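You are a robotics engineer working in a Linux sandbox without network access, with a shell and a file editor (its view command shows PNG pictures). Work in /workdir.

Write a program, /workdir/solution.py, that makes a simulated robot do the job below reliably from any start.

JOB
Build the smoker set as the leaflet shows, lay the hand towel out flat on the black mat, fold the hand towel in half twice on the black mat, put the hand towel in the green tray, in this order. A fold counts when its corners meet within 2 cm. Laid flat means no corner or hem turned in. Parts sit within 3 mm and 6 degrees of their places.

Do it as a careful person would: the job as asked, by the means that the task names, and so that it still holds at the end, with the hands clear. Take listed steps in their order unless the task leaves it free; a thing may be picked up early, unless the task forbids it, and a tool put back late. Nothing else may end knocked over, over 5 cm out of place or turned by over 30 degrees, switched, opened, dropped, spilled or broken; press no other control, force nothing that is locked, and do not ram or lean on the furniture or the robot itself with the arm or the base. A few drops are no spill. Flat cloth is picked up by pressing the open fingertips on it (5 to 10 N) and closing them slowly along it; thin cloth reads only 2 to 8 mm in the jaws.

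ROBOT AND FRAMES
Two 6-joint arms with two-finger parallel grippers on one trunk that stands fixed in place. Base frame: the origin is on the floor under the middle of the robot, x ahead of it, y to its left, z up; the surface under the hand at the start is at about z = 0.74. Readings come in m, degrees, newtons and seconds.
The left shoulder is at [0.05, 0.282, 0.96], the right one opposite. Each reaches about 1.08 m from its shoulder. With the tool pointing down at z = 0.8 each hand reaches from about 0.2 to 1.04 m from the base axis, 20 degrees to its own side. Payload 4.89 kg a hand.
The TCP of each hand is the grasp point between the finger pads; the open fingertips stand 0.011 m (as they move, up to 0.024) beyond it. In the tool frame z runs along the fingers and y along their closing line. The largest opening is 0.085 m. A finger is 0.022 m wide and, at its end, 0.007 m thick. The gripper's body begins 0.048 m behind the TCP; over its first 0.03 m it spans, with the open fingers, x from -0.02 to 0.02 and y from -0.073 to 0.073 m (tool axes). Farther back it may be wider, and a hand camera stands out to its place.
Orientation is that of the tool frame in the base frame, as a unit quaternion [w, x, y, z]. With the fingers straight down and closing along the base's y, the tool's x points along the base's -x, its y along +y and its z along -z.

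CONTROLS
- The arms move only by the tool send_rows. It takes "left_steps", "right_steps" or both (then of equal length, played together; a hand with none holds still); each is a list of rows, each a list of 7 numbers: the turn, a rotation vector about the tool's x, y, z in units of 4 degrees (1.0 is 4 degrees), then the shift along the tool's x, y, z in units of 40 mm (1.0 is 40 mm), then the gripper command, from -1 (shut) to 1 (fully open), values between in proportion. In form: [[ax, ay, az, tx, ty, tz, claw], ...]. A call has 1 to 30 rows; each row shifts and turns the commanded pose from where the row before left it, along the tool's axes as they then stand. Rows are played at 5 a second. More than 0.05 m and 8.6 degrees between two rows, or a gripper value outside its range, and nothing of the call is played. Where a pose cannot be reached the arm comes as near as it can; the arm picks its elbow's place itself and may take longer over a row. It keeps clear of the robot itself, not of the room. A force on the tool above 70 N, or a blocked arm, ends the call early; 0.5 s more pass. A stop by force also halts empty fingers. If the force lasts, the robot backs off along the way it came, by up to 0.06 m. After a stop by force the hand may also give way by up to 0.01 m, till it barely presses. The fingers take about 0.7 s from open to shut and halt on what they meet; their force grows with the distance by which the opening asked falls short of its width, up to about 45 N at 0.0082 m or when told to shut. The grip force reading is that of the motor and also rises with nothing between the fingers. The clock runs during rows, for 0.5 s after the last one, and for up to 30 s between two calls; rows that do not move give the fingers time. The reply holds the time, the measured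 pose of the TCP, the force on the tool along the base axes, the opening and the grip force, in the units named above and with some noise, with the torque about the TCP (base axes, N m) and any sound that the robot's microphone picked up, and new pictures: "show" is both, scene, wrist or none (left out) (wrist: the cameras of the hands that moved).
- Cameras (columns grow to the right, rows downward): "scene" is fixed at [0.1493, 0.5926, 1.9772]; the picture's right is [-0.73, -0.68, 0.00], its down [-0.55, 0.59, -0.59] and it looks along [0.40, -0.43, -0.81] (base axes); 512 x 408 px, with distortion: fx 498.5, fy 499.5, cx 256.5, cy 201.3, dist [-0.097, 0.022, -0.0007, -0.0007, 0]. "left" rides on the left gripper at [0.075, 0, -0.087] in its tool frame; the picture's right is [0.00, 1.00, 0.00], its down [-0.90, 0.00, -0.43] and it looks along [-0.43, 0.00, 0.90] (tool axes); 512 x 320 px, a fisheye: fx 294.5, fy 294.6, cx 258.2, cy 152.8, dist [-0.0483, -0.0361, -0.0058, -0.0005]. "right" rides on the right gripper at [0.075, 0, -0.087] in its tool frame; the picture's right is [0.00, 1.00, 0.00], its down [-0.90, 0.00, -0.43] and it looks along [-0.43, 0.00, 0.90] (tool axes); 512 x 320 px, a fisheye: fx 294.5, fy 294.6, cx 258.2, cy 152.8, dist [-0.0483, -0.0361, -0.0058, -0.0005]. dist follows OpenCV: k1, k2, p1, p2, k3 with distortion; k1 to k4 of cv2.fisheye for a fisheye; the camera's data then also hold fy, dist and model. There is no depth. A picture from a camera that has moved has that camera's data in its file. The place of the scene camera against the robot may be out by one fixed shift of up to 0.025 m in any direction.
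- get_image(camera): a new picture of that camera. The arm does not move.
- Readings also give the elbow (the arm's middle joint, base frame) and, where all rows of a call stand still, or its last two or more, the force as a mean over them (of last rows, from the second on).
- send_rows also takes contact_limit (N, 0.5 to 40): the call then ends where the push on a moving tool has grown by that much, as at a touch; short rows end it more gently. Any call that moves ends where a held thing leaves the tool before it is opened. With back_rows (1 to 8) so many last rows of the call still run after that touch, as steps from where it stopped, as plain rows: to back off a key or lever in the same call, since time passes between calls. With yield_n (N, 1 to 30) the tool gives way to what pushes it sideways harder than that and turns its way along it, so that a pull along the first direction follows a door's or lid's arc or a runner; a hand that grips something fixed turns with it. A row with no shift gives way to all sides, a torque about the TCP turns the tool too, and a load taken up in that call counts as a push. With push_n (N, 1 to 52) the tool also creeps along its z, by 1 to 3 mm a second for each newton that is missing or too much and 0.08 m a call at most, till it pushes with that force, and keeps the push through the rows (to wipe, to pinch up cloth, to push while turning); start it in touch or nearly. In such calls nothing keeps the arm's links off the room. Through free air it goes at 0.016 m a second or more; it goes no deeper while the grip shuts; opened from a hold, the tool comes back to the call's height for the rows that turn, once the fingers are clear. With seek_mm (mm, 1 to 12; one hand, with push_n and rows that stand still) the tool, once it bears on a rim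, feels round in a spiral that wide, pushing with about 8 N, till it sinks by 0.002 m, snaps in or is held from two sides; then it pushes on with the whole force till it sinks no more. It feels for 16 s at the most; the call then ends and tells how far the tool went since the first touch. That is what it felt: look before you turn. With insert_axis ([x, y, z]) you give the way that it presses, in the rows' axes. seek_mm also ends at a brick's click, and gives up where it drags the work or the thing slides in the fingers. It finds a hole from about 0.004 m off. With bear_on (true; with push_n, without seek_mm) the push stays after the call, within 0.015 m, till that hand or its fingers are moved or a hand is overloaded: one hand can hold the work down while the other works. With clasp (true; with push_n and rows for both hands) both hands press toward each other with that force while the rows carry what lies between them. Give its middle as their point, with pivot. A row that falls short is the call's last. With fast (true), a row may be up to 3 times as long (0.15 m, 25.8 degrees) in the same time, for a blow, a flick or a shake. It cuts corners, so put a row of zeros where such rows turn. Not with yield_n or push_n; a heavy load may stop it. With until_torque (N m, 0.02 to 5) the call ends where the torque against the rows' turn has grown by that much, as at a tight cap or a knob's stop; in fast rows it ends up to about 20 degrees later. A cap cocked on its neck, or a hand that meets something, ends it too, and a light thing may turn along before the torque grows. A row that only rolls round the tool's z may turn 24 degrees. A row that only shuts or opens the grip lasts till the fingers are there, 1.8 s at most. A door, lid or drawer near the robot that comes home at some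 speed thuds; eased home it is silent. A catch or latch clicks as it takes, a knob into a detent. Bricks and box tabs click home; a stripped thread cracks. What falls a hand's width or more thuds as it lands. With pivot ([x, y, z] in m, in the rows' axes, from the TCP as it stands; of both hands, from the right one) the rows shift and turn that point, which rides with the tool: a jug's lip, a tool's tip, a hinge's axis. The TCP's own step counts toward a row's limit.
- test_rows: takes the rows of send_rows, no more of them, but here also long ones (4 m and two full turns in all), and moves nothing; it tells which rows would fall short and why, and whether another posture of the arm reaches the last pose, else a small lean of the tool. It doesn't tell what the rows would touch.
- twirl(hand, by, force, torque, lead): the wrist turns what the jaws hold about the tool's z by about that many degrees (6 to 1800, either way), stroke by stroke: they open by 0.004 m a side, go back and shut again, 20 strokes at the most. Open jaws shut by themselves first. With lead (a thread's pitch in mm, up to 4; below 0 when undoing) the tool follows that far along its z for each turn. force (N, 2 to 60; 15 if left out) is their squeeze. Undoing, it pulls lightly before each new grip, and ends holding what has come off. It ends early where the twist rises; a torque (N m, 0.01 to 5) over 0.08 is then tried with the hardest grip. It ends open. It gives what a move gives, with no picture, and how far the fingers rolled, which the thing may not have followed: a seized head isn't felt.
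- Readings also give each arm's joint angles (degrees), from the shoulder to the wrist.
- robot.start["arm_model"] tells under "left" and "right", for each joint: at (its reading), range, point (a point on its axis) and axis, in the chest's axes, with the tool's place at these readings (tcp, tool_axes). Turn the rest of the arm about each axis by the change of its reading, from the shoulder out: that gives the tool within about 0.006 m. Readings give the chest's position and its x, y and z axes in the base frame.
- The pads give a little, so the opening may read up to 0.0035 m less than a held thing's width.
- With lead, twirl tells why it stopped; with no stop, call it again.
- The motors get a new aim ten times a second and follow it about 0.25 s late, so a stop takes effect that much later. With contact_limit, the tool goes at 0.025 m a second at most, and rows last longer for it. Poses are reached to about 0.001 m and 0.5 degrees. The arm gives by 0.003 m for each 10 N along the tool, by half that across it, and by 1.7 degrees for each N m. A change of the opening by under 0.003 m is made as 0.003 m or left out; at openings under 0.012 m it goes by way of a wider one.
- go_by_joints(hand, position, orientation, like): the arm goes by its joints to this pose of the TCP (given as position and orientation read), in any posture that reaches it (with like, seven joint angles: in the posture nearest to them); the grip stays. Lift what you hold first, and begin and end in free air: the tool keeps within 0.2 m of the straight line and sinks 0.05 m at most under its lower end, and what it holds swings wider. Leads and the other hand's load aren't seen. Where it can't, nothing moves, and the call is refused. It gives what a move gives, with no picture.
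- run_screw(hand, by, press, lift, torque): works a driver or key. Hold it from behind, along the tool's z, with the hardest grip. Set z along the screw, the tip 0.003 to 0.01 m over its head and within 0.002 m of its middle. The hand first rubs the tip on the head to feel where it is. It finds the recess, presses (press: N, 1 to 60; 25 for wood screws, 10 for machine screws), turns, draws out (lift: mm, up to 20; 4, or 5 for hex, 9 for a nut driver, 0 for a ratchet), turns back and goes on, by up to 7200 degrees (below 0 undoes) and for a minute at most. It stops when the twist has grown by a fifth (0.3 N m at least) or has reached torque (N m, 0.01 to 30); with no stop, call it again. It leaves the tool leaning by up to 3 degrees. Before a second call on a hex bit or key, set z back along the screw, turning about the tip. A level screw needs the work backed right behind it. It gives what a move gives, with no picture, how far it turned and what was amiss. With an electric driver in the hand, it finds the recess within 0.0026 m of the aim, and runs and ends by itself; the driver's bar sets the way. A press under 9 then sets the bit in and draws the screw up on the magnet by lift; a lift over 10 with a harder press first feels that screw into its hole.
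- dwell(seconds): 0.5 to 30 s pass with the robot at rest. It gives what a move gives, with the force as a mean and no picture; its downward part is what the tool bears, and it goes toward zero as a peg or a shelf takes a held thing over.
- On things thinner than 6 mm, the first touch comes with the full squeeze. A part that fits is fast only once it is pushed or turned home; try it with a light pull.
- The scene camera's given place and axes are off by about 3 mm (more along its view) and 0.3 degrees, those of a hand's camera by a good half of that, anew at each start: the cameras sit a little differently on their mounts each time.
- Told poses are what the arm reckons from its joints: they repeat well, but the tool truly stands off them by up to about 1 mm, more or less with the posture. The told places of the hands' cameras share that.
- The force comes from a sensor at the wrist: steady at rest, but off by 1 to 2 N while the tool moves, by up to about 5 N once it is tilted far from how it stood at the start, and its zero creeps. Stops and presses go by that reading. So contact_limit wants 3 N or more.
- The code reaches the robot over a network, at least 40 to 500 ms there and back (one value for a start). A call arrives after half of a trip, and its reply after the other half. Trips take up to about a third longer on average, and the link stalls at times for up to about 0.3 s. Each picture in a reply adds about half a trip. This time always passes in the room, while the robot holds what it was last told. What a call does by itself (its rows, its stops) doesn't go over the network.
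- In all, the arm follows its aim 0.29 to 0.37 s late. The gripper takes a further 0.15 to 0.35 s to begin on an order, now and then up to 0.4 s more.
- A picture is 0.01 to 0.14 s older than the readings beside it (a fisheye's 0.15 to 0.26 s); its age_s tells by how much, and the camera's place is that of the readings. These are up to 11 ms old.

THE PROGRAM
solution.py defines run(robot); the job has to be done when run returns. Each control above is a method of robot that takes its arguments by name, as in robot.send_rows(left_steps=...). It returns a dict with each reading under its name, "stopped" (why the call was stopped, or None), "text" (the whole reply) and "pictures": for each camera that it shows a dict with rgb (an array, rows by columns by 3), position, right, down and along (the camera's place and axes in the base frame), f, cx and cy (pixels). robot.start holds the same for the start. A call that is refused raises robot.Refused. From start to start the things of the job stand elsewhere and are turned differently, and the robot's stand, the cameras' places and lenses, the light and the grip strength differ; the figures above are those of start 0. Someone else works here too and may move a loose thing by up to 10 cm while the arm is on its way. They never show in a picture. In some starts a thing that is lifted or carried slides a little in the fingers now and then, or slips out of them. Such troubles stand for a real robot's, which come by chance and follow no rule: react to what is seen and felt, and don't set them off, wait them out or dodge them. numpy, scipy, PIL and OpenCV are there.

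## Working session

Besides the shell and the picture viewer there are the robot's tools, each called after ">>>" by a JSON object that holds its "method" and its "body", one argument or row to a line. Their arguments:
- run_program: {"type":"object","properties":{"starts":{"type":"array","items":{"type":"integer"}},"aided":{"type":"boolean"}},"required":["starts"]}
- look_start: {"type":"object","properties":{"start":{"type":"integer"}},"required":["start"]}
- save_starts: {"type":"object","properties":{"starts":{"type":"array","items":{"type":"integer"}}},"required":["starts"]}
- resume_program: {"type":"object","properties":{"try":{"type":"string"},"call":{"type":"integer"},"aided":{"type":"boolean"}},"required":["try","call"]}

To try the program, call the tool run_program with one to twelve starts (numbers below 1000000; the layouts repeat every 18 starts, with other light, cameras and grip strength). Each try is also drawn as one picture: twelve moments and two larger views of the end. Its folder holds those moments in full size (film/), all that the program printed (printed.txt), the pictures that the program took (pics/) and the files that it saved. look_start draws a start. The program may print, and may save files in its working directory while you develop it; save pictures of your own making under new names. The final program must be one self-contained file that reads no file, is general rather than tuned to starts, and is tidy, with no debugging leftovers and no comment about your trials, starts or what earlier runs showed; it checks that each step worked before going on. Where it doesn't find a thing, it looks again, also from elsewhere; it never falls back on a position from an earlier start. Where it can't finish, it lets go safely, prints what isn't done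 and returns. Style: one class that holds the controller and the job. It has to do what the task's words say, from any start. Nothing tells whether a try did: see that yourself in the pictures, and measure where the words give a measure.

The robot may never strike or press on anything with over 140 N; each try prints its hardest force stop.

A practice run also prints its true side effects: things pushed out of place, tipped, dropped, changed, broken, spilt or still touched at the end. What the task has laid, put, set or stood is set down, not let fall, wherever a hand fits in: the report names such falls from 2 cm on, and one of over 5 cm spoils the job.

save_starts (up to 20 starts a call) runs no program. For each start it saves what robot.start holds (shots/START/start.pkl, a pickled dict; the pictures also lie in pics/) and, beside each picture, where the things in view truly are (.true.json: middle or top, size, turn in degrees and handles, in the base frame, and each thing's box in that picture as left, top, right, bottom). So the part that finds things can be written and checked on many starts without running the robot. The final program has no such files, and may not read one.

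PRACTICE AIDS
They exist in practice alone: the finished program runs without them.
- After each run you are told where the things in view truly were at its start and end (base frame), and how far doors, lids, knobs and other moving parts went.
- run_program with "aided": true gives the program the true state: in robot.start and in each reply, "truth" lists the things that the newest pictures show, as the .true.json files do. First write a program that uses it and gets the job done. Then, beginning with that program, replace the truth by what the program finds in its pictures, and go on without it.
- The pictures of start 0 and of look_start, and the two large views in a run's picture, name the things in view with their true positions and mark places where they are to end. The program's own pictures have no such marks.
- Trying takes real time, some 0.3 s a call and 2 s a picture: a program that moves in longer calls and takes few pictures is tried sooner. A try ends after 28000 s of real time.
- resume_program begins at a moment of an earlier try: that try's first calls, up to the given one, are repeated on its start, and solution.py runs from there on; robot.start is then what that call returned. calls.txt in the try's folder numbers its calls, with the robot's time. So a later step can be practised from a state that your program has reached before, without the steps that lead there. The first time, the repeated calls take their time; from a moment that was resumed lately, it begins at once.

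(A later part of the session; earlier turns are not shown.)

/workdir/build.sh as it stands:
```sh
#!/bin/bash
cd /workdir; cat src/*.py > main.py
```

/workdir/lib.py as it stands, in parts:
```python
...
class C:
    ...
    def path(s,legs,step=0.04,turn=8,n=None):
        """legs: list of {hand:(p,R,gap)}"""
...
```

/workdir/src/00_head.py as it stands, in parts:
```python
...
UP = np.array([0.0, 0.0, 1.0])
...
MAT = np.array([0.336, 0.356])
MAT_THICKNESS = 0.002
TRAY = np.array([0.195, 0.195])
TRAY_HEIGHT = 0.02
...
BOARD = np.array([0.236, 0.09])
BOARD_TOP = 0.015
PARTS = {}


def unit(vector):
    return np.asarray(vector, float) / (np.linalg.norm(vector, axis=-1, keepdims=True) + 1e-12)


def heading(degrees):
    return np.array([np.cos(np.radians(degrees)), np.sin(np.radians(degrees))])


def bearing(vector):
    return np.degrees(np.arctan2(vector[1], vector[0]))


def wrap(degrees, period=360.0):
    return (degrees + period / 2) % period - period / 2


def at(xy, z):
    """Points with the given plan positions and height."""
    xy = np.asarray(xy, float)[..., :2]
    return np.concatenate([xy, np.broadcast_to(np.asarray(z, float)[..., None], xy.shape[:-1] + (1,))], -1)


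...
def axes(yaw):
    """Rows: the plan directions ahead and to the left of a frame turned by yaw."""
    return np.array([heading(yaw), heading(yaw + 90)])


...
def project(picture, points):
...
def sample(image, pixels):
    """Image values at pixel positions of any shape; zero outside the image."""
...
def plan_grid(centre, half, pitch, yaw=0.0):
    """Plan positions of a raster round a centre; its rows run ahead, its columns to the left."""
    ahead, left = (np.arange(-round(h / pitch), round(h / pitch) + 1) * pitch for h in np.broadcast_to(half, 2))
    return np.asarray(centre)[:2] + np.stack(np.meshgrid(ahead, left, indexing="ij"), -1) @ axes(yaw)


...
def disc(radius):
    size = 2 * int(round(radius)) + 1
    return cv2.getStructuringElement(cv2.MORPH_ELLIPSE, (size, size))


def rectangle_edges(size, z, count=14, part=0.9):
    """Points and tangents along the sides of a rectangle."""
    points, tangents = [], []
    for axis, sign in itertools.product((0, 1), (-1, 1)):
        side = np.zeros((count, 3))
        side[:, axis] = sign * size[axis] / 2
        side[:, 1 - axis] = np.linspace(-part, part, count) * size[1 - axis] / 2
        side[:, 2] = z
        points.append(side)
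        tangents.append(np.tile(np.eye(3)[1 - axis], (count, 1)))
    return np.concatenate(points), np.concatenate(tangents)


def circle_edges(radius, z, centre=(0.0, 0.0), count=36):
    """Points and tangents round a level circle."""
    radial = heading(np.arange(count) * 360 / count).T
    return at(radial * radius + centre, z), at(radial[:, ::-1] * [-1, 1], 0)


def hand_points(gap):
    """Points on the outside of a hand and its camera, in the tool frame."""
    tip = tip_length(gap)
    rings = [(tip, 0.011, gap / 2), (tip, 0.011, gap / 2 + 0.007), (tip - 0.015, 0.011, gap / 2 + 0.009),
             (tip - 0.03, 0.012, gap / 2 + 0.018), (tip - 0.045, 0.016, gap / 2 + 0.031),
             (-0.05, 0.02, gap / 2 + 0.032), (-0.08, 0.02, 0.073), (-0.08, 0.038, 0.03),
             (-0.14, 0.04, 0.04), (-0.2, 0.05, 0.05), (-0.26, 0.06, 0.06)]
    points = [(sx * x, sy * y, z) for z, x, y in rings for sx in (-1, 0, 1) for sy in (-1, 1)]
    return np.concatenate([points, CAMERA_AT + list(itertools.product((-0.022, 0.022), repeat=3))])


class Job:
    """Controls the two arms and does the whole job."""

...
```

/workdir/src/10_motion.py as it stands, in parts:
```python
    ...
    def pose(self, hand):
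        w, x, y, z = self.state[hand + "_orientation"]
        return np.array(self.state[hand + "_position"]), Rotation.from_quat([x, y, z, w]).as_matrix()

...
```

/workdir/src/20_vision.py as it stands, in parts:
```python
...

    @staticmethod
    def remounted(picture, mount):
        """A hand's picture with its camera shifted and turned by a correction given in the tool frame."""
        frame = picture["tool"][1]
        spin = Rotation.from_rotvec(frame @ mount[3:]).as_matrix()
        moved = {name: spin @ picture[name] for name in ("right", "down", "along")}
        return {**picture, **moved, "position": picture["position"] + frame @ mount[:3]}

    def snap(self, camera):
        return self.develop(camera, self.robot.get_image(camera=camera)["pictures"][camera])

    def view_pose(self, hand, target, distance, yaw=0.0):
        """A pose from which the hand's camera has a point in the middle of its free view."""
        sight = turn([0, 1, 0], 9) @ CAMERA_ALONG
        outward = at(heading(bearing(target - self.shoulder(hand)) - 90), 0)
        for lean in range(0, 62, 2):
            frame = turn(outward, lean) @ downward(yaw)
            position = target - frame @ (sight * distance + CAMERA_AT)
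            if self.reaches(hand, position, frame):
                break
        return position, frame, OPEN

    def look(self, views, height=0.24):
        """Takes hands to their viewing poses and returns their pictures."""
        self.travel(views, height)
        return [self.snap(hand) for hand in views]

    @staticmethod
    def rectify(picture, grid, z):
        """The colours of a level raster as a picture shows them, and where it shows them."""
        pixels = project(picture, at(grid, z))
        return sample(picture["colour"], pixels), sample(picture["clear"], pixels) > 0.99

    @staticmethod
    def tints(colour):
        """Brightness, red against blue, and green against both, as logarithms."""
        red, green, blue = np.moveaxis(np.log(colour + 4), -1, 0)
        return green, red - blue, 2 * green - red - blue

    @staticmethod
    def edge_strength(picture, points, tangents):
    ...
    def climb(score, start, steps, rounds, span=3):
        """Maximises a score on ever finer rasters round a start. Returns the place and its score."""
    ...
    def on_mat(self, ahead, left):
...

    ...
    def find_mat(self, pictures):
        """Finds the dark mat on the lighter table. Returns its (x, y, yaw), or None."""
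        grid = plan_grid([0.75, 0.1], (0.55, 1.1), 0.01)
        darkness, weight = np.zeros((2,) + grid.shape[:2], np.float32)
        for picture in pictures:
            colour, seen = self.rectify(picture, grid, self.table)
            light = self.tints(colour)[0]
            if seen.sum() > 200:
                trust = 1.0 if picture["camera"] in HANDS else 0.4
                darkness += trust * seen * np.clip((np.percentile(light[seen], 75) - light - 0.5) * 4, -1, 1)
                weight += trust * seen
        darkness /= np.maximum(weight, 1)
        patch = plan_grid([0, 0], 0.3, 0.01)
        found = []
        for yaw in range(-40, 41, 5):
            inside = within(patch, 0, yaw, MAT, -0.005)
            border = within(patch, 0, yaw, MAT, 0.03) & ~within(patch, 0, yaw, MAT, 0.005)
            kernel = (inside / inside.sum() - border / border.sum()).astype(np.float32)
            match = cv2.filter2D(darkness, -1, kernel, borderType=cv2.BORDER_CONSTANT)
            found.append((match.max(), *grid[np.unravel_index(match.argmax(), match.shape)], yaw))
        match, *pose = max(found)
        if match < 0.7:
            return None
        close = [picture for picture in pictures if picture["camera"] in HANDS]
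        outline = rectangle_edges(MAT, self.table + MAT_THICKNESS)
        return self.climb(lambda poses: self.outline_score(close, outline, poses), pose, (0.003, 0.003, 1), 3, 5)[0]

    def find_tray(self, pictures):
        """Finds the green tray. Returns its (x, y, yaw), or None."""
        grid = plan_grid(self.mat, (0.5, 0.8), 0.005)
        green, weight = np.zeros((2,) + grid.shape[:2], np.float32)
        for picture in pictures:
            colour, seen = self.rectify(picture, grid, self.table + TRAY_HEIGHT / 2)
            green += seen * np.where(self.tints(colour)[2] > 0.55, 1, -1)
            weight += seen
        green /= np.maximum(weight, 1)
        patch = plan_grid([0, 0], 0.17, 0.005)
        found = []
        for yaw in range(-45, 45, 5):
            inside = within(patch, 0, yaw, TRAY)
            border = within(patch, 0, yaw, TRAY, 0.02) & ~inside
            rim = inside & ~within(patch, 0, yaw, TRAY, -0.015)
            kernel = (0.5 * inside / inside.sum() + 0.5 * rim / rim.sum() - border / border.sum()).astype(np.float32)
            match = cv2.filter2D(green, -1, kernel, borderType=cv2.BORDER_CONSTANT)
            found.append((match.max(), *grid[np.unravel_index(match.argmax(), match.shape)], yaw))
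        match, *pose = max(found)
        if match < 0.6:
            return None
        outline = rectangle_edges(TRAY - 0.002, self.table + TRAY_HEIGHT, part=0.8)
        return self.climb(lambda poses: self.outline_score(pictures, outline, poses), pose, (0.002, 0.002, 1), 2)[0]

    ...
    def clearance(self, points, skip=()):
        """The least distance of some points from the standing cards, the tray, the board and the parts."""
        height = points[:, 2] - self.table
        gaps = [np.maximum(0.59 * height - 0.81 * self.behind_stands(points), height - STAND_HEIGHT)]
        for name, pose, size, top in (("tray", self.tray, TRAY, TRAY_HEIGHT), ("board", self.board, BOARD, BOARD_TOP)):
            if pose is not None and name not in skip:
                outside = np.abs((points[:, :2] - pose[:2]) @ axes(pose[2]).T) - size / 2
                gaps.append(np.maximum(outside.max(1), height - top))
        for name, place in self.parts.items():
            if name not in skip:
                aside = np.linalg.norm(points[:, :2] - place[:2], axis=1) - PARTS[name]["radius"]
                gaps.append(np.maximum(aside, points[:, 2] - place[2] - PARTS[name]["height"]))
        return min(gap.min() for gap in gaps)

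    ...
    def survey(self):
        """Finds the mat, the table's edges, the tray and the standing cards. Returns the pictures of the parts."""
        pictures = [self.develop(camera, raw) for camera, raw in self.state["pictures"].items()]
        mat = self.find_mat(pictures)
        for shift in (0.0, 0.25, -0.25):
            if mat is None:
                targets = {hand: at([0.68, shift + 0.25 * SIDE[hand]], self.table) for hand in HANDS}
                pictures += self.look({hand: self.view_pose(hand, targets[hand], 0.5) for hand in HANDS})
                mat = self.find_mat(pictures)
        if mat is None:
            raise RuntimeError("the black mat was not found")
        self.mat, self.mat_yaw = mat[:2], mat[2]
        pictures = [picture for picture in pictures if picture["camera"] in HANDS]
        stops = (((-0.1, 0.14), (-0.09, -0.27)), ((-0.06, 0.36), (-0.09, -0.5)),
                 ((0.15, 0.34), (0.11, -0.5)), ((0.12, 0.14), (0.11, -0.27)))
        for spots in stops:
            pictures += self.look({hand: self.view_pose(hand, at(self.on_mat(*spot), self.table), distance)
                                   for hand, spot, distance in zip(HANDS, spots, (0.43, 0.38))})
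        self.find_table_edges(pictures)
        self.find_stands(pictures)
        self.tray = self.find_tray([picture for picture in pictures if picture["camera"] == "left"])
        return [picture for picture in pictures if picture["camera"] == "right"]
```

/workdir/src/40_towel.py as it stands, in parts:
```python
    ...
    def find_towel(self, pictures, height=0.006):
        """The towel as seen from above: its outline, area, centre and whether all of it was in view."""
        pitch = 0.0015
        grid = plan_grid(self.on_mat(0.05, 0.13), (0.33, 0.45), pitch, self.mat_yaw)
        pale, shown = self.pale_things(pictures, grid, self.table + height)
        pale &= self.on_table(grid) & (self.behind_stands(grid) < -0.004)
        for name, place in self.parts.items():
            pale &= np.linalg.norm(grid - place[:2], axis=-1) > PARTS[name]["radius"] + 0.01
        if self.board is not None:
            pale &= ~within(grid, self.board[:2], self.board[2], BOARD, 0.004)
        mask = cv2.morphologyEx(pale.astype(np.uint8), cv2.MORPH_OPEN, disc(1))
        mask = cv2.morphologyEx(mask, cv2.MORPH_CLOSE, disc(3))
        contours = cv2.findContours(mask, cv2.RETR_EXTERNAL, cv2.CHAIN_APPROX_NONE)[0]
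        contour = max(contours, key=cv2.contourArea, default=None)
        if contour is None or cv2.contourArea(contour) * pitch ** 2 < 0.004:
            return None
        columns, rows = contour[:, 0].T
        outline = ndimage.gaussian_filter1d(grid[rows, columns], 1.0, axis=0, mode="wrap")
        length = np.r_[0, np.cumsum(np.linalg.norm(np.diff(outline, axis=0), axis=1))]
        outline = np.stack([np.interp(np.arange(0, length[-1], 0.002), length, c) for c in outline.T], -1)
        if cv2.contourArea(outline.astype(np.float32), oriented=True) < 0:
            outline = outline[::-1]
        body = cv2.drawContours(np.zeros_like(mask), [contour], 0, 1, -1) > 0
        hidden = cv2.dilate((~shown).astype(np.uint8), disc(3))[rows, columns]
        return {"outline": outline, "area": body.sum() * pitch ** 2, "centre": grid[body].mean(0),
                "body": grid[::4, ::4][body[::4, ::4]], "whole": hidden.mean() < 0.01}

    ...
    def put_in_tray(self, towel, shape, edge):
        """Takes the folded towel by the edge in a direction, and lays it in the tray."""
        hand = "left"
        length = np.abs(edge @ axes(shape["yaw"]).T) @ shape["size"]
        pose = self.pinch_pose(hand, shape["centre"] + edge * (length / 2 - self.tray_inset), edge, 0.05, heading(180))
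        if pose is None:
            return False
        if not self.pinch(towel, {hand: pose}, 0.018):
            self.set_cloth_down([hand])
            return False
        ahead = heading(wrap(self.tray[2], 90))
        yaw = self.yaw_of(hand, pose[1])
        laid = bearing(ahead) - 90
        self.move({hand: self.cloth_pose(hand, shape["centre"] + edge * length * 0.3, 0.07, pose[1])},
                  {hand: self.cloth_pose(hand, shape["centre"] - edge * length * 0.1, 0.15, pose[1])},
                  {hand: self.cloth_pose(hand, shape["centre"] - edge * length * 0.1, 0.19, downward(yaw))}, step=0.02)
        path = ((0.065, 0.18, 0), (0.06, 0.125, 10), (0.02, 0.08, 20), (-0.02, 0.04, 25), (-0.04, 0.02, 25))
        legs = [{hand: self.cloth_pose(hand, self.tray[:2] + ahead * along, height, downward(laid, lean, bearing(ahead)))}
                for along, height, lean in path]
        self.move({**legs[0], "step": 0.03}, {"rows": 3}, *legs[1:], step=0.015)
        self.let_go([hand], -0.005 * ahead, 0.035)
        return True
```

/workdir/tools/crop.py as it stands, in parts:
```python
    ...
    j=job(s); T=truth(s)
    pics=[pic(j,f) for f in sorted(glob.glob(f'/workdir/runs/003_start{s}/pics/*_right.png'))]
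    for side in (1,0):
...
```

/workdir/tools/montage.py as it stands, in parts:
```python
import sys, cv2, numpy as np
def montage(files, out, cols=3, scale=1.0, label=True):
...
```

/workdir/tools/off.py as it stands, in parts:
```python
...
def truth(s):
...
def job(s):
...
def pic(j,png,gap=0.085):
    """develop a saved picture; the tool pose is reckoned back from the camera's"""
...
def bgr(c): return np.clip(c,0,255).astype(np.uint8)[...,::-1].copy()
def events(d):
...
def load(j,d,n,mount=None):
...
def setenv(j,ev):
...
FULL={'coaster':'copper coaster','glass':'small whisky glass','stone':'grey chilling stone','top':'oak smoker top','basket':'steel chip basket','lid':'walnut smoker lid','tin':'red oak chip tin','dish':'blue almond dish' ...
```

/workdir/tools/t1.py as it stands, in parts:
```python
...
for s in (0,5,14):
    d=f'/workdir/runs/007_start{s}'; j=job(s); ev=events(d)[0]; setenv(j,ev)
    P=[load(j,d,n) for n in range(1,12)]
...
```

View /workdir/view/a.png

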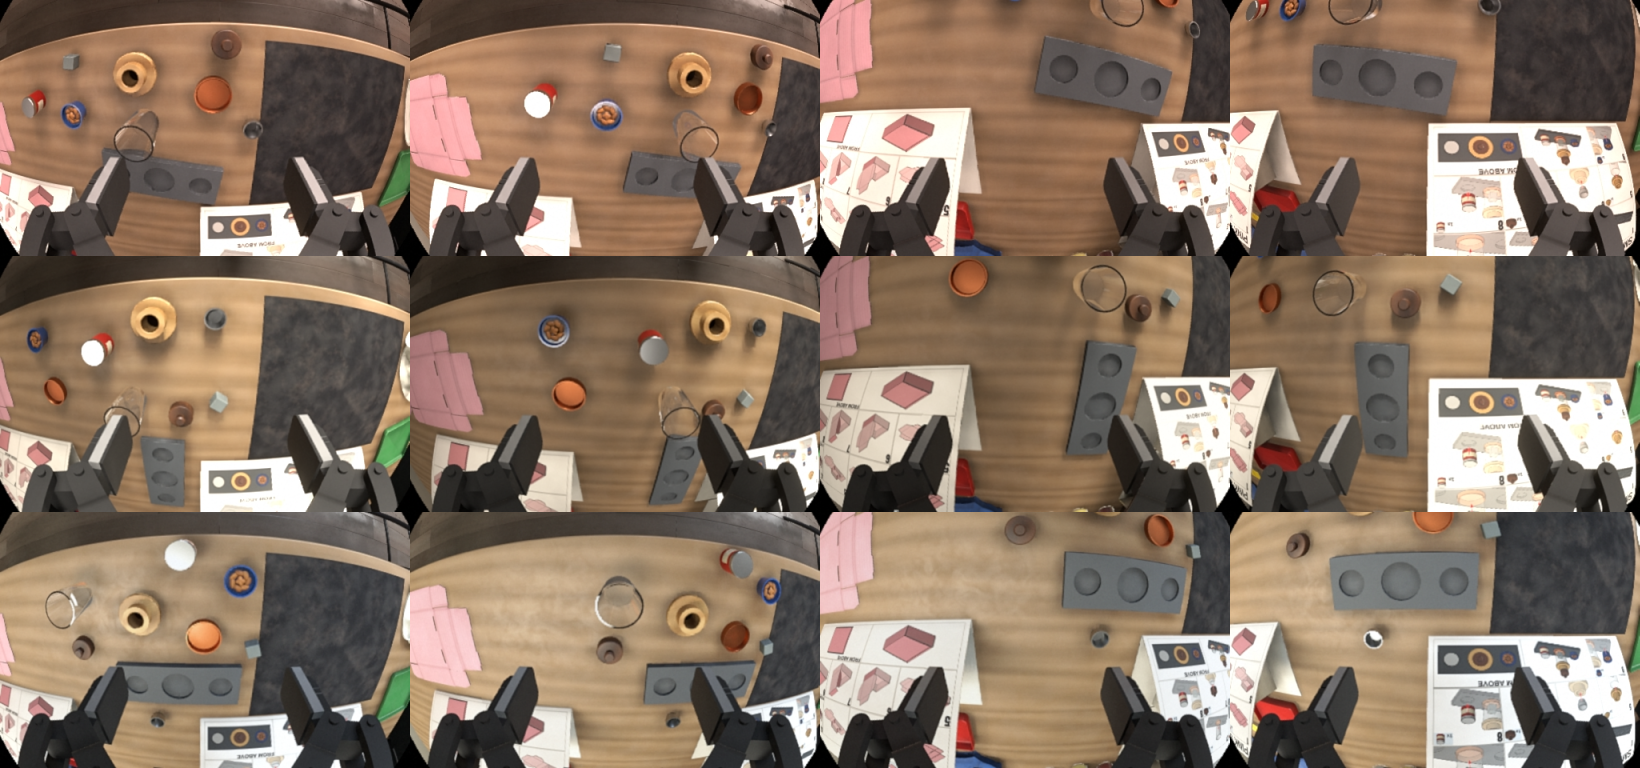

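```bash
cd /workdir && python3 - <<'EOF'
import re
h=open('src/00_head.py').read()
h=h.replace('''BOARD_TOP = 0.015
PARTS = {}
''','''BOARD_TOP = 0.015
RECESS_SPACING = 0.0813
STONE = 0.024

# The parts in the leaflet's order. "rims" and "feet" are circles (radius, height) that show all round, and on the
# camera's side only. The fingertips go down to the height "tips", where the part is "width" across. A part's foot
# ends at the height "seat" over the foot of the thing that it goes "on".
PARTS = {
    "coaster": dict(radius=0.0295, height=0.016, width=0.059, tips=0.008, on="board", seat=0.009,
                    rims=((0.0293, 0.016), (0.0267, 0.016)), feet=((0.029, 0.0005),)),
    "glass": dict(radius=0.031, height=0.08, width=0.061, tips=0.055, on="coaster", seat=0.003,
                  rims=((0.0313, 0.08), (0.0285, 0.08)), feet=()),
    "stone": dict(radius=0.017, height=STONE, width=STONE, tips=0.016, on="glass", seat=0.01),
    "top": dict(radius=0.036, height=0.038, width=0.045, tips=0.022, on="glass", seat=0.072,
                rims=((0.0134, 0.037), (0.0223, 0.038), (0.036, 0.017)), feet=((0.0365, 0.0085),)),
    "basket": dict(radius=0.0165, height=0.023, width=0.032, tips=0.014, on="top", seat=0.027,
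                   rims=((0.0168, 0.023), (0.0145, 0.023)), feet=((0.012, 0.0005),)),
    "lid": dict(radius=0.0225, height=0.034, width=0.044, tips=0.005, on="top", seat=0.038,
                rims=((0.022, 0.018), (0.009, 0.0315)), feet=((0.0225, 0.0005),)),
    "tin": dict(radius=0.022, height=0.047, width=0.043, tips=0.028, on="board", seat=0.009,
                rims=((0.0211, 0.047),), feet=((0.0204, 0.0005), (0.021, 0.038))),
    "dish": dict(radius=0.025, height=0.028, width=0.049, tips=0.016, on="board", seat=0.009,
                 rims=((0.0226, 0.0275), (0.0249, 0.027)), feet=((0.0206, 0.0005),)),
}
''')
a=h.index('def rectangle_edges'); b=h.index('def hand_points')
h=h[:a]+'''def rectangle_edges(size, z, count=14, part=0.9):
    """Edge samples along the sides of a level rectangle: each a point, a tangent and the side it shows to."""
    edges = np.zeros((4, count, 3, 3))
    for side, (axis, sign) in zip(edges, itertools.product((0, 1), (-1, 1))):
        side[:, 0, axis] = sign * size[axis] / 2
        side[:, 0, 1 - axis] = np.linspace(-part, part, count) * size[1 - axis] / 2
        side[:, 0, 2] = z
        side[:, 1, 1 - axis] = 1
    return edges.reshape(-1, 3, 3)


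def circle_edges(radius, z, centre=(0.0, 0.0), foot=False, count=36):
    """Edge samples round a level circle; a foot shows only to its outside."""
    radial = heading(np.arange(count) * 360 / count).T
    return np.stack([at(radial * radius + centre, z), at(radial[:, ::-1] * [-1, 1], 0), at(radial * foot, 0)], 1)


def edges_of(name):
    """The edge samples of the board or a part, from the middle of its foot."""
    if name == "board":
        recesses = ((-RECESS_SPACING, 0.02225), (0.0, 0.0305), (RECESS_SPACING, 0.02225))
        return np.concatenate([rectangle_edges(BOARD, BOARD_TOP)]
                              + [circle_edges(radius, BOARD_TOP, (along, 0)) for along, radius in recesses])
    if name == "stone":
        top, foot = (rectangle_edges((STONE - 0.0005,) * 2, z, 9, 0.75) for z in (STONE - 0.0005, 0.0005))
        foot[:, 2, :2] = np.sign(foot[:, 0, :2]) * (1 - foot[:, 1, :2])
        return np.concatenate([top, foot])
    return np.concatenate([circle_edges(*rim) for rim in PARTS[name]["rims"]]
                          + [circle_edges(*foot, foot=True) for foot in PARTS[name]["feet"]])


'''+h[b:]
open('src/00_head.py','w').write(h)
v=open('src/20_vision.py').read()
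a=v.index('    @staticmethod\n    def edge_strength'); b=v.index('    @staticmethod\n    def climb')
v=v[:a]+'''    @staticmethod
    def edge_strength(picture, edges):
        """For edge samples, how well an edge of the picture runs along each, and whether it is in view."""
        points, tangents, sides = np.moveaxis(edges, -2, 0)
        pixels = project(picture, points)
        along = unit(project(picture, points + 0.001 * tangents) - pixels)
        dx, dy = (sample(slope, pixels) for slope in picture["slopes"])
        across = np.linalg.norm(dx * along[..., 1:] - dy * along[..., :1], axis=-1)
        astray = np.linalg.norm(dx * along[..., :1] + dy * along[..., 1:], axis=-1)
        sight = unit(picture["position"] - points)
        seen = (sample(picture["clear"], pixels) > 0.99) & ((sight * sides).sum(-1) >= 0.12 * sides.any(-1))
        return (across - astray) / (across + astray + 0.08) * seen, seen

    def edge_score(self, pictures, edges, places, frames):
        """How well edge samples fit the pictures when they are put at each place with each set of axes."""
        placed = edges @ np.swapaxes(frames, -1, -2)[..., None, :, :] + places[..., None, None, :] * [[1], [0], [0]]
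        results = [self.edge_strength(picture, placed) for picture in pictures]
        seen = sum(result[1].sum(-1) for result in results)
        return sum(result[0].sum(-1) for result in results) / np.maximum(seen, 0.5 * len(edges))

    def outline_score(self, pictures, edges, poses):
        """The edge score of a level thing at each (x, y, z, yaw)."""
        frames = Rotation.from_rotvec(np.radians(poses[:, 3:]) * UP).as_matrix()
        return self.edge_score(pictures, edges, poses[:, :3], frames)

    def fit_outline(self, pictures, edges, pose, steps, rounds=3, span=3):
        return self.climb(lambda poses: self.outline_score(pictures, edges, poses), pose, steps, rounds, span)

    @staticmethod
    def edge_field(pictures, grid, z):
        """The edges that the pictures agree on in a level raster, as complex numbers of twice their direction."""
        field, weight = 0, 0
        for picture in pictures:
            pixels = project(picture, at(grid, z))
            ahead, left = np.gradient(np.log(sample(picture["colour"], pixels) + 12), axis=(0, 1))
            doubled = ((ahead + 1j * left) ** 2).sum(-1)
            size = np.sqrt(np.abs(doubled)) + 1e-6
            seen = cv2.erode(sample(picture["clear"], pixels), disc(1)) > 0.99
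            field, weight = field + seen * doubled / size / (size + 0.08), weight + seen
        return field / np.maximum(weight, 1.5)

    def likely_poses(self, fields, grid, edges, yaws, count):
        """The (x, y, z, yaw) at which a level outline best matches edge fields, given by height."""
        pitch = np.linalg.norm(grid[1, 0] - grid[0, 0])
        edges = edges[~edges[:, 2].any(-1)]
        reach = int(np.linalg.norm(edges[:, 0, :2], axis=1).max() / pitch) + 2
        matches = np.zeros((len(yaws),) + grid.shape[:2], np.float32)
        for match, yaw in zip(matches, yaws):
            for z in np.unique(edges[:, 0, 2]):
                level = edges[edges[:, 0, 2] == z][:, :2, :2] @ axes(yaw)
                cells = tuple((level[:, 0] / pitch).round().astype(int).T + reach)
                kernel = np.zeros((2 * reach + 1,) * 2, complex)
                np.add.at(kernel, cells, -(level[:, 1] @ [1, 1j]) ** 2)
                for part in (np.real, np.imag):
                    match += cv2.filter2D(part(fields(z)).astype(np.float32), -1, part(kernel).astype(np.float32),
                                          borderType=cv2.BORDER_CONSTANT)
        best = matches.max(0)
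        peaks = np.argwhere(best == ndimage.maximum_filter(best, 9))
        peaks = peaks[np.argsort(-best[tuple(peaks.T)])[:count]]
        return [np.array([*grid[a, b], self.table, yaws[matches[:, a, b].argmax()]]) for a, b in peaks]

'''+v[b:]
v=v.replace('''        outline = rectangle_edges(MAT, self.table + MAT_THICKNESS)
        return self.climb(lambda poses: self.outline_score(close, outline, poses), pose, (0.003, 0.003, 1), 3, 5)[0]''','''        edges = rectangle_edges(MAT, MAT_THICKNESS)
        return self.fit_outline(close, edges, (x, y, self.table, yaw), (0.003, 0.003, 0, 1), 3, 5)[0]''')
v=v.replace("match, *pose = max(found)","match, x, y, yaw = max(found)")
v=v.replace('''        outline = rectangle_edges(TRAY - 0.002, self.table + TRAY_HEIGHT, part=0.8)
        return self.climb(lambda poses: self.outline_score(pictures, outline, poses), pose, (0.002, 0.002, 1), 2)[0]''','''        edges = rectangle_edges(TRAY - 0.002, TRAY_HEIGHT, part=0.8)
        return self.fit_outline(pictures, edges, (x, y, self.table, yaw), (0.002, 0.002, 0, 1), 2)[0]''')
v=v.replace("Returns its (x, y, yaw), or None","Returns its (x, y, z, yaw), or None")
v=v.replace("self.mat, self.mat_yaw = mat[:2], mat[2]","self.mat, self.mat_yaw = mat[:2], mat[3]")
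v=v.replace("axes(pose[2]).T","axes(pose[3]).T")
open('src/20_vision.py','w').write(v)
t=open('src/40_towel.py').read()
t=t.replace("self.board[:2], self.board[2]","self.board[:2], self.board[3]").replace("self.tray[2]","self.tray[3]")
open('src/40_towel.py','w').write(t)
EOF
./build.sh; cd tools; cat > t2.py <<'EOF'
from off import *
import functools,time
rows=[]
for s in (0,1,2,3,5,6,7,9,10,12,14,16):
    d=f'/workdir/runs/007_start{s}'; j=job(s); ev=events(d)[0]; setenv(j,ev); T=truth(s)
    P=[load(j,d,n) for n in (5,7,9,11)]
    t0=time.time()
    grid=plan_grid(j.on_mat(0.06,-0.38),(0.3,0.42),0.0015)
    fields=functools.lru_cache(None)(lambda z:j.edge_field(P,grid,j.table+z))
    out=[]
    for n in ['board']+list(PARTS):
        e=edges_of(n); yaws={'board':np.arange(-90,90,3.),'stone':np.arange(0,90,10.)}.get(n,[0.])
        c=[j.fit_outline(P,e,p,(0.0007,0.0007,0,(len(yaws)>1)*1.5),2,2) for p in j.likely_poses(fields,grid,e,yaws,8)]
        tc=np.array(T[FULL[n]]['centre'][:2])
        good=[(round(v,2),k,round(1000*np.linalg.norm(p[:2]-tc),1)) for k,(p,v) in enumerate(c) if np.linalg.norm(p[:2]-tc)<0.007]
        bad=max([(v,p) for p,v in c if np.linalg.norm(p[:2]-tc)>0.015],key=lambda a:a[0])
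        who=[k for k in FULL if np.linalg.norm(bad[1][:2]-T[FULL[k]]['centre'][:2])<0.04]
        out.append(f"{n} {good[0] if good else None} {bad[0]:.2f}{who[0] if who else ''}")
    print(s,' | '.join(out).replace('np.float64',''),'%.0fs'%(time.time()-t0))
EOF
python3 t2.py
```

```text
0 board ((0.48), 0, (1.7)) 0.18 | coaster ((0.51), 0, (2.0)) 0.36top | glass ((0.62), 0, (1.5)) 0.23 | stone ((0.47), 0, (1.4)) 0.32 | top ((0.56), 0, (1.7)) 0.32dish | basket ((0.43), 1, (2.4)) 0.37dish | lid ((0.38), 1, (1.2)) 0.34dish | tin ((0.54), 0, (3.6)) 0.34 | dish ((0.56), 0, (3.2)) 0.41coaster 3s
1 board ((0.49), 0, (2.8)) 0.21 | coaster ((0.51), 0, (4.0)) 0.33dish | glass ((0.48), 0, (2.4)) 0.21 | stone ((0.51), 0, (2.4)) 0.30 | top ((0.53), 0, (2.6)) 0.34dish | basket ((0.4), 2, (3.4)) 0.45dish | lid ((0.43), 0, (3.3)) 0.36dish | tin ((0.54), 0, (2.4)) 0.37dish | dish ((0.54), 0, (0.9)) 0.34coaster 3s
2 board ((0.48), 0, (3.3)) 0.24 | coaster ((0.45), 0, (4.5)) 0.34dish | glass ((0.5), 0, (3.7)) 0.20top | stone ((0.48), 0, (3.4)) 0.35top | top ((0.52), 0, (3.1)) 0.31dish | basket ((0.44), 2, (3.9)) 0.46dish | lid ((0.44), 0, (4.6)) 0.34dish | tin ((0.58), 0, (3.4)) 0.40top | dish ((0.58), 0, (3.9)) 0.32lid 3s
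3 board ((0.5), 0, (1.0)) 0.20 | coaster ((0.57), 0, (2.4)) 0.36lid | glass ((0.53), 0, (1.2)) 0.18 | stone ((0.48), 0, (1.3)) 0.33top | top ((0.55), 0, (1.3)) 0.30dish | basket ((0.45), 1, (0.9)) 0.42dish | lid ((0.41), 2, (3.0)) 0.33dish | tin ((0.52), 0, (1.1)) 0.35 | dish ((0.49), 0, (1.6)) 0.35lid 3s
5 board ((0.45), 0, (2.5)) 0.18 | coaster ((0.59), 0, (1.7)) 0.32dish | glass ((0.59), 0, (1.4)) 0.18 | stone ((0.43), 0, (3.4)) 0.29basket | top ((0.55), 0, (2.6)) 0.35dish | basket ((0.51), 0, (1.9)) 0.40dish | lid ((0.41), 1, (3.4)) 0.32dish | tin ((0.59), 0, (0.7)) 0.35dish | dish ((0.57), 0, (0.5)) 0.33coaster 3s
6 board ((0.52), 0, (4.6)) 0.19coaster | coaster ((0.56), 0, (4.8)) 0.35dish | glass ((0.58), 0, (3.9)) 0.20 | stone ((0.41), 0, (5.6)) 0.31 | top ((0.56), 0, (5.0)) 0.36dish | basket ((0.42), 1, (3.9)) 0.38dish | lid ((0.46), 0, (3.2)) 0.34top | tin ((0.55), 0, (6.3)) 0.42dish | dish ((0.57), 0, (5.4)) 0.37lid 3s
7 board ((0.52), 0, (2.6)) 0.20coaster | coaster ((0.55), 0, (3.2)) 0.32dish | glass ((0.64), 0, (1.6)) 0.19 | stone ((0.5), 0, (3.6)) 0.32 | top ((0.59), 0, (1.3)) 0.28dish | basket ((0.48), 1, (3.1)) 0.45dish | lid ((0.36), 5, (2.5)) 0.32top | tin ((0.52), 0, (3.1)) 0.36top | dish ((0.6), 0, (1.0)) 0.43coaster 3s
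9 board ((0.54), 0, (1.6)) 0.20 | coaster ((0.55), 0, (2.5)) 0.34top | glass ((0.58), 0, (1.5)) 0.17 | stone ((0.53), 0, (1.6)) 0.30 | top ((0.58), 0, (1.6)) 0.29dish | basket ((0.47), 1, (1.5)) 0.46dish | lid ((0.42), 1, (1.8)) 0.33dish | tin ((0.6), 0, (1.1)) 0.37 | dish ((0.58), 0, (1.6)) 0.35top 3s
10 board ((0.49), 0, (1.2)) 0.22 | coaster ((0.56), 0, (3.1)) 0.35dish | glass ((0.44), 0, (1.4)) 0.19top | stone ((0.49), 0, (0.9)) 0.33top | top ((0.58), 0, (0.7)) 0.32dish | basket ((0.41), 2, (2.0)) 0.46dish | lid ((0.41), 2, (0.9)) 0.36top | tin ((0.43), 1, (1.0)) 0.40top | dish ((0.58), 0, (1.0)) 0.37coaster 3s
12 board ((0.5), 0, (2.1)) 0.17 | coaster ((0.61), 0, (3.0)) 0.31dish | glass ((0.59), 0, (1.3)) 0.19 | stone ((0.49), 0, (2.2)) 0.31 | top ((0.56), 0, (2.6)) 0.31dish | basket ((0.52), 1, (1.7)) 0.46dish | lid ((0.4), 1, (1.7)) 0.33top | tin ((0.62), 0, (2.5)) 0.37top | dish ((0.56), 0, (2.6)) 0.34lid 3s
14 board ((0.55), 0, (1.4)) 0.20 | coaster ((0.59), 0, (3.0)) 0.36dish | glass ((0.55), 0, (1.9)) 0.20top | stone ((0.63), 0, (3.0)) 0.32top | top ((0.59), 0, (1.4)) 0.33dish | basket ((0.5), 1, (3.2)) 0.50dish | lid ((0.43), 2, (2.0)) 0.37dish | tin ((0.55), 0, (2.0)) 0.36dish | dish ((0.62), 0, (1.8)) 0.37top 3s
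16 board ((0.54), 0, (3.3)) 0.21 | coaster ((0.56), 0, (3.2)) 0.34top | glass ((0.69), 0, (2.0)) 0.21coaster | stone ((0.55), 0, (2.6)) 0.32 | top ((0.58), 0, (2.5)) 0.33dish | basket ((0.46), 1, (2.9)) 0.45dish | lid ((0.42), 0, (2.7)) 0.36dish | tin ((0.55), 0, (2.8)) 0.37top | dish ((0.65), 0, (2.7)) 0.43coaster 3s
```

```bash
cd /workdir/tools; cat > t3.py <<'EOF'
from off import *
res={n:[] for n in list(PARTS)+['wood']}
for s in (0,1,2,3,5,6,7,9,10,12,14,16):
    d=f'/workdir/runs/007_start{s}'; j=job(s); ev=events(d)[0]; setenv(j,ev); T=truth(s)
    P=[load(j,d,n) for n in (5,7,9,11)]
    g=plan_grid(j.on_mat(0.0,-0.4),(0.17,0.2),0.01)
    for p in P:
        c,seen=j.rectify(p,g,j.table); wood=np.median(np.stack(j.tints(c[seen]),-1),0); res['wood'].append(wood)
        for n in PARTS:
            c0=np.array(T[FULL[n]]['centre']); r=PARTS[n]['radius']
            G=np.concatenate([circle_edges(r*k,0,c0[:2],count=16)[:,0,:2] for k in (0.55,0.75)])
            c,seen=j.rectify(p,G,j.table+PARTS[n]['height']*0.4)
            if seen.mean()>0.8: res[n].append(np.median(np.stack(j.tints(c[seen]),-1),0)-wood)
for n,v in res.items():
    v=np.array(v); print(n,len(v),'min',np.round(v.min(0),2),'med',np.round(np.median(v,0),2),'max',np.round(v.max(0),2))
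EOF
python3 t3.py; python3 - <<'EOF'
import sys; sys.path.insert(0,'/workdir/tools')
from off import *
for s in range(18):
    T=truth(s); m=np.array(T['black mat']['top'][:2])
    P={n:np.array(T[FULL[n]]['centre'][:2]) for n in PARTS if FULL[n] in T}
    gaps=sorted((round(1000*(np.linalg.norm(P[a]-P[b])-PARTS[a]['radius']-PARTS[b]['radius'])),a,b) for a,b in itertools.combinations(P,2))
    b=T[FULL['board']]; bg=min((round(1000*((np.abs((P[n]-b['centre'][:2])@axes(b['yaw']).T)-BOARD/2).max()-PARTS[n]['radius'])),n) for n in P)
    print(s,len(P),'board',np.round(np.array(b['centre'][:2])-m,3),b['centre'],b['yaw'],b['tilt'],gaps[:2],bg,'far',max(round(float(np.linalg.norm(p-[0.06,-0.42])),2) for p in list(P.values())+[np.array(b['centre'][:2])]),'near',min(round(float(p[0]),2) for p in P.values()))
EOF
```

```text
coaster 37 min [-1.06 -0.31 -0.19] med [-0.31  0.65 -0.1 ] max [0.64 0.93 0.08]
glass 33 min [-0.35 -0.11 -0.04] med [-0.03 -0.04 -0.01] max [0.13 0.02 0.01]
stone 31 min [-0.44 -0.49 -0.02] med [-0.03 -0.42  0.02] max [ 0.37 -0.3   0.05]
top 25 min [-0.11  0.08  0.05] med [0.07 0.18 0.1 ] max [0.28 0.33 0.13]
basket 40 min [-0.89 -0.44 -0.05] med [-0.42 -0.3  -0.03] max [-0.14 -0.07 -0.01]
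lid 27 min [-0.72 -0.18 -0.16] med [-0.43 -0.   -0.13] max [-0.16  0.12 -0.1 ]
tin 27 min [-0.88 -0.58 -0.69] med [ 0.1  -0.31 -0.05] max [ 0.74  0.88 -0.02]
dish 32 min [-0.7  -0.59 -0.32] med [-0.36 -0.28 -0.2 ] max [ 0.21  0.07 -0.05]
wood 48 min [ 4.43  0.3  -0.02] med [4.83 0.48 0.03] max [5.11 0.59 0.09]
0 8 board [ 0.089 -0.365] [0.844, -0.32, 0.747] -100.0 0 [(21, 'glass', 'top'), (31, 'coaster', 'lid')] (39, 'glass') far 0.79 near 0.59
1 8 board [ 0.11  -0.335] [0.715, -0.29, 0.747] -90.0 0 [(26, 'stone', 'lid'), (42, 'coaster', 'basket')] (24, 'tin') far 0.67 near 0.46
2 8 board [ 0.107 -0.321] [0.862, -0.326, 0.747] -88.0 0 [(23, 'coaster', 'glass'), (24, 'coaster', 'basket')] (29, 'basket') far 0.81 near 0.59
3 8 board [ 0.11  -0.335] [0.715, -0.24, 0.747] -90.0 0 [(34, 'glass', 'basket'), (38, 'basket', 'tin')] (51, 'glass') far 0.68 near 0.43
4 8 board [ 0.08  -0.214] [0.785, -0.069, 0.749] -90.0 1 [(34, 'coaster', 'stone'), (53, 'coaster', 'basket')] (32, 'stone') far 0.85 near 0.54
5 8 board [ 0.223 -0.366] [0.878, -0.271, 0.747] 176.0 0 [(33, 'stone', 'lid'), (38, 'glass', 'lid')] (45, 'lid') far 0.83 near 0.52
6 8 board [ 0.107 -0.341] [0.712, -0.296, 0.747] -88.0 0 [(28, 'coaster', 'basket'), (39, 'glass', 'stone')] (27, 'coaster') far 0.66 near 0.48
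7 8 board [ 0.107 -0.33 ] [0.712, -0.285, 0.747] -90.0 0 [(30, 'coaster', 'tin'), (37, 'glass', 'tin')] (26, 'basket') far 0.75 near 0.43
8 8 board [ 0.099 -0.271] [0.704, -0.176, 0.749] 96.0 1 [(37, 'stone', 'tin'), (51, 'coaster', 'top')] (59, 'basket') far 0.69 near 0.45
9 8 board [ 0.11  -0.335] [0.815, -0.29, 0.747] -90.0 0 [(20, 'stone', 'lid'), (23, 'coaster', 'basket')] (32, 'coaster') far 0.77 near 0.59
10 8 board [ 0.16  -0.366] [0.765, -0.371, 0.747] -8.0 0 [(17, 'stone', 'top'), (34, 'lid', 'dish')] (51, 'tin') far 0.71 near 0.48
11 8 board [ 0.093 -0.351] [0.798, -0.356, 0.747] -91.0 0 [(33, 'coaster', 'top'), (39, 'glass', 'basket')] (21, 'basket') far 0.74 near 0.52
12 8 board [ 0.229 -0.397] [0.884, -0.352, 0.747] -159.0 0 [(41, 'top', 'lid'), (44, 'glass', 'stone')] (32, 'dish') far 0.83 near 0.5
13 8 board [ 0.11  -0.335] [0.815, -0.29, 0.747] -90.0 0 [(35, 'coaster', 'basket'), (43, 'coaster', 'lid')] (37, 'stone') far 0.77 near 0.57
14 8 board [ 0.076 -0.327] [0.881, -0.382, 0.747] -90.0 0 [(41, 'coaster', 'stone'), (48, 'tin', 'dish')] (20, 'stone') far 0.92 near 0.64
15 8 board [ 0.09  -0.337] [0.795, -0.292, 0.747] -92.0 0 [(33, 'coaster', 'basket'), (33, 'glass', 'top')] (20, 'glass') far 0.75 near 0.54
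16 8 board [ 0.165 -0.439] [0.77, 0.006, 0.747] 57.0 0 [(39, 'stone', 'lid'), (44, 'glass', 'dish')] (43, 'dish') far 0.85 near 0.42
17 8 board [ 0.11  -0.335] [0.865, -0.29, 0.747] -90.0 0 [(40, 'lid', 'dish'), (43, 'coaster', 'glass')] (20, 'stone') far 0.82 near 0.57
```

```bash
cd /workdir/tools; cat > t4.py <<'EOF'
from off import *
tiles=[]
for s in (0,7):
    j=job(s); T=truth(s); b=T[FULL['board']]
    pics=[pic(j,f) for f in sorted(glob.glob(f'/workdir/runs/003_start{s}/pics/*_right.png'))]
    e=edges_of('board')
    for p in pics[-3:]:
        q,v=j.fit_outline([p],e,(*b['centre'][:2],0.74,b['yaw']),(0.001,0.001,0.001,0.5),4,2); print(s,np.round(q,4),round(v,2))
        # rings one by one
        for along in (-1,0,1):
            c=q[:2]+heading(q[3])*along*RECESS_SPACING
            def sc(X): return np.array([j.outline_score([p],circle_edges(x[2],0.015),np.array([[x[0],x[1],q[2],0]]))[0] for x in X])
            r,v=j.climb(sc,(*c,0.0305 if along==0 else 0.02225),(0.0004,0.0004,0.0004),3,2)
            print('   ',along,np.round((r[:2]-q[:2])@axes(q[3]).T*1000,2),round(r[2]*1000,2),round(v,2))
    near=[p for p in pics if np.linalg.norm(p['position']-b['centre'])<0.42]
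    for p in [pics[-2],pics[-3]]:
        c=np.array(b['centre']); d=unit(c-p['position']); r=unit(np.cross(d,UP)); u=np.cross(r,d)
        P=c+np.linspace(-.13,.13,780)[None,:,None]*r-np.linspace(-.065,.065,390)[:,None,None]*u
        im=cv2.remap(np.asarray(p['rgb']),project(p,P).astype(np.float32),None,cv2.INTER_CUBIC).astype(float)
        tiles.append(bgr((im-30)*2.5))
montage(tiles,'/workdir/view/a.png',2)
EOF
python3 t4.py
```

```text
0 [  0.8454  -0.3205   0.7399 -99.5625] 0.56
    -1 [-81.33   0.2 ] 22.15 0.63
    0 [0.28 0.15] 30.6 0.59
    1 [8.118e+01 8.000e-02] 22.15 0.61
0 [  0.8449  -0.3201   0.7402 -99.375 ] 0.56
    -1 [-80.94   0.26] 21.95 0.64
    0 [-0.18 -0.13] 30.5 0.58
    1 [81.28  0.1 ] 22.15 0.63
0 [  0.8448  -0.3201   0.7399 -99.25  ] 0.58
    -1 [-80.94   0.26] 21.85 0.61
    0 [-0.11  0.08] 30.5 0.62
    1 [80.86  0.23] 22.25 0.65
7 [  0.7098  -0.2844   0.741  -90.0625] 0.57
    -1 [-81.3  -0.1] 22.45 0.59
    0 [-0.1 -0.1] 30.9 0.64
    1 [81.3 -0.2] 22.55 0.58
7 [  0.7091  -0.2844   0.7418 -89.9375] 0.59
    -1 [-81.1   0.1] 22.15 0.64
    0 [0.  0.1] 30.7 0.64
    1 [81.2 -0.1] 22.45 0.62
7 [  0.7094  -0.2842   0.7415 -90.0625] 0.59
    -1 [-81.2   0. ] 22.15 0.66
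    0 [0.2 0.1] 30.6 0.66
    1 [81.1 -0.1] 22.45 0.59
```

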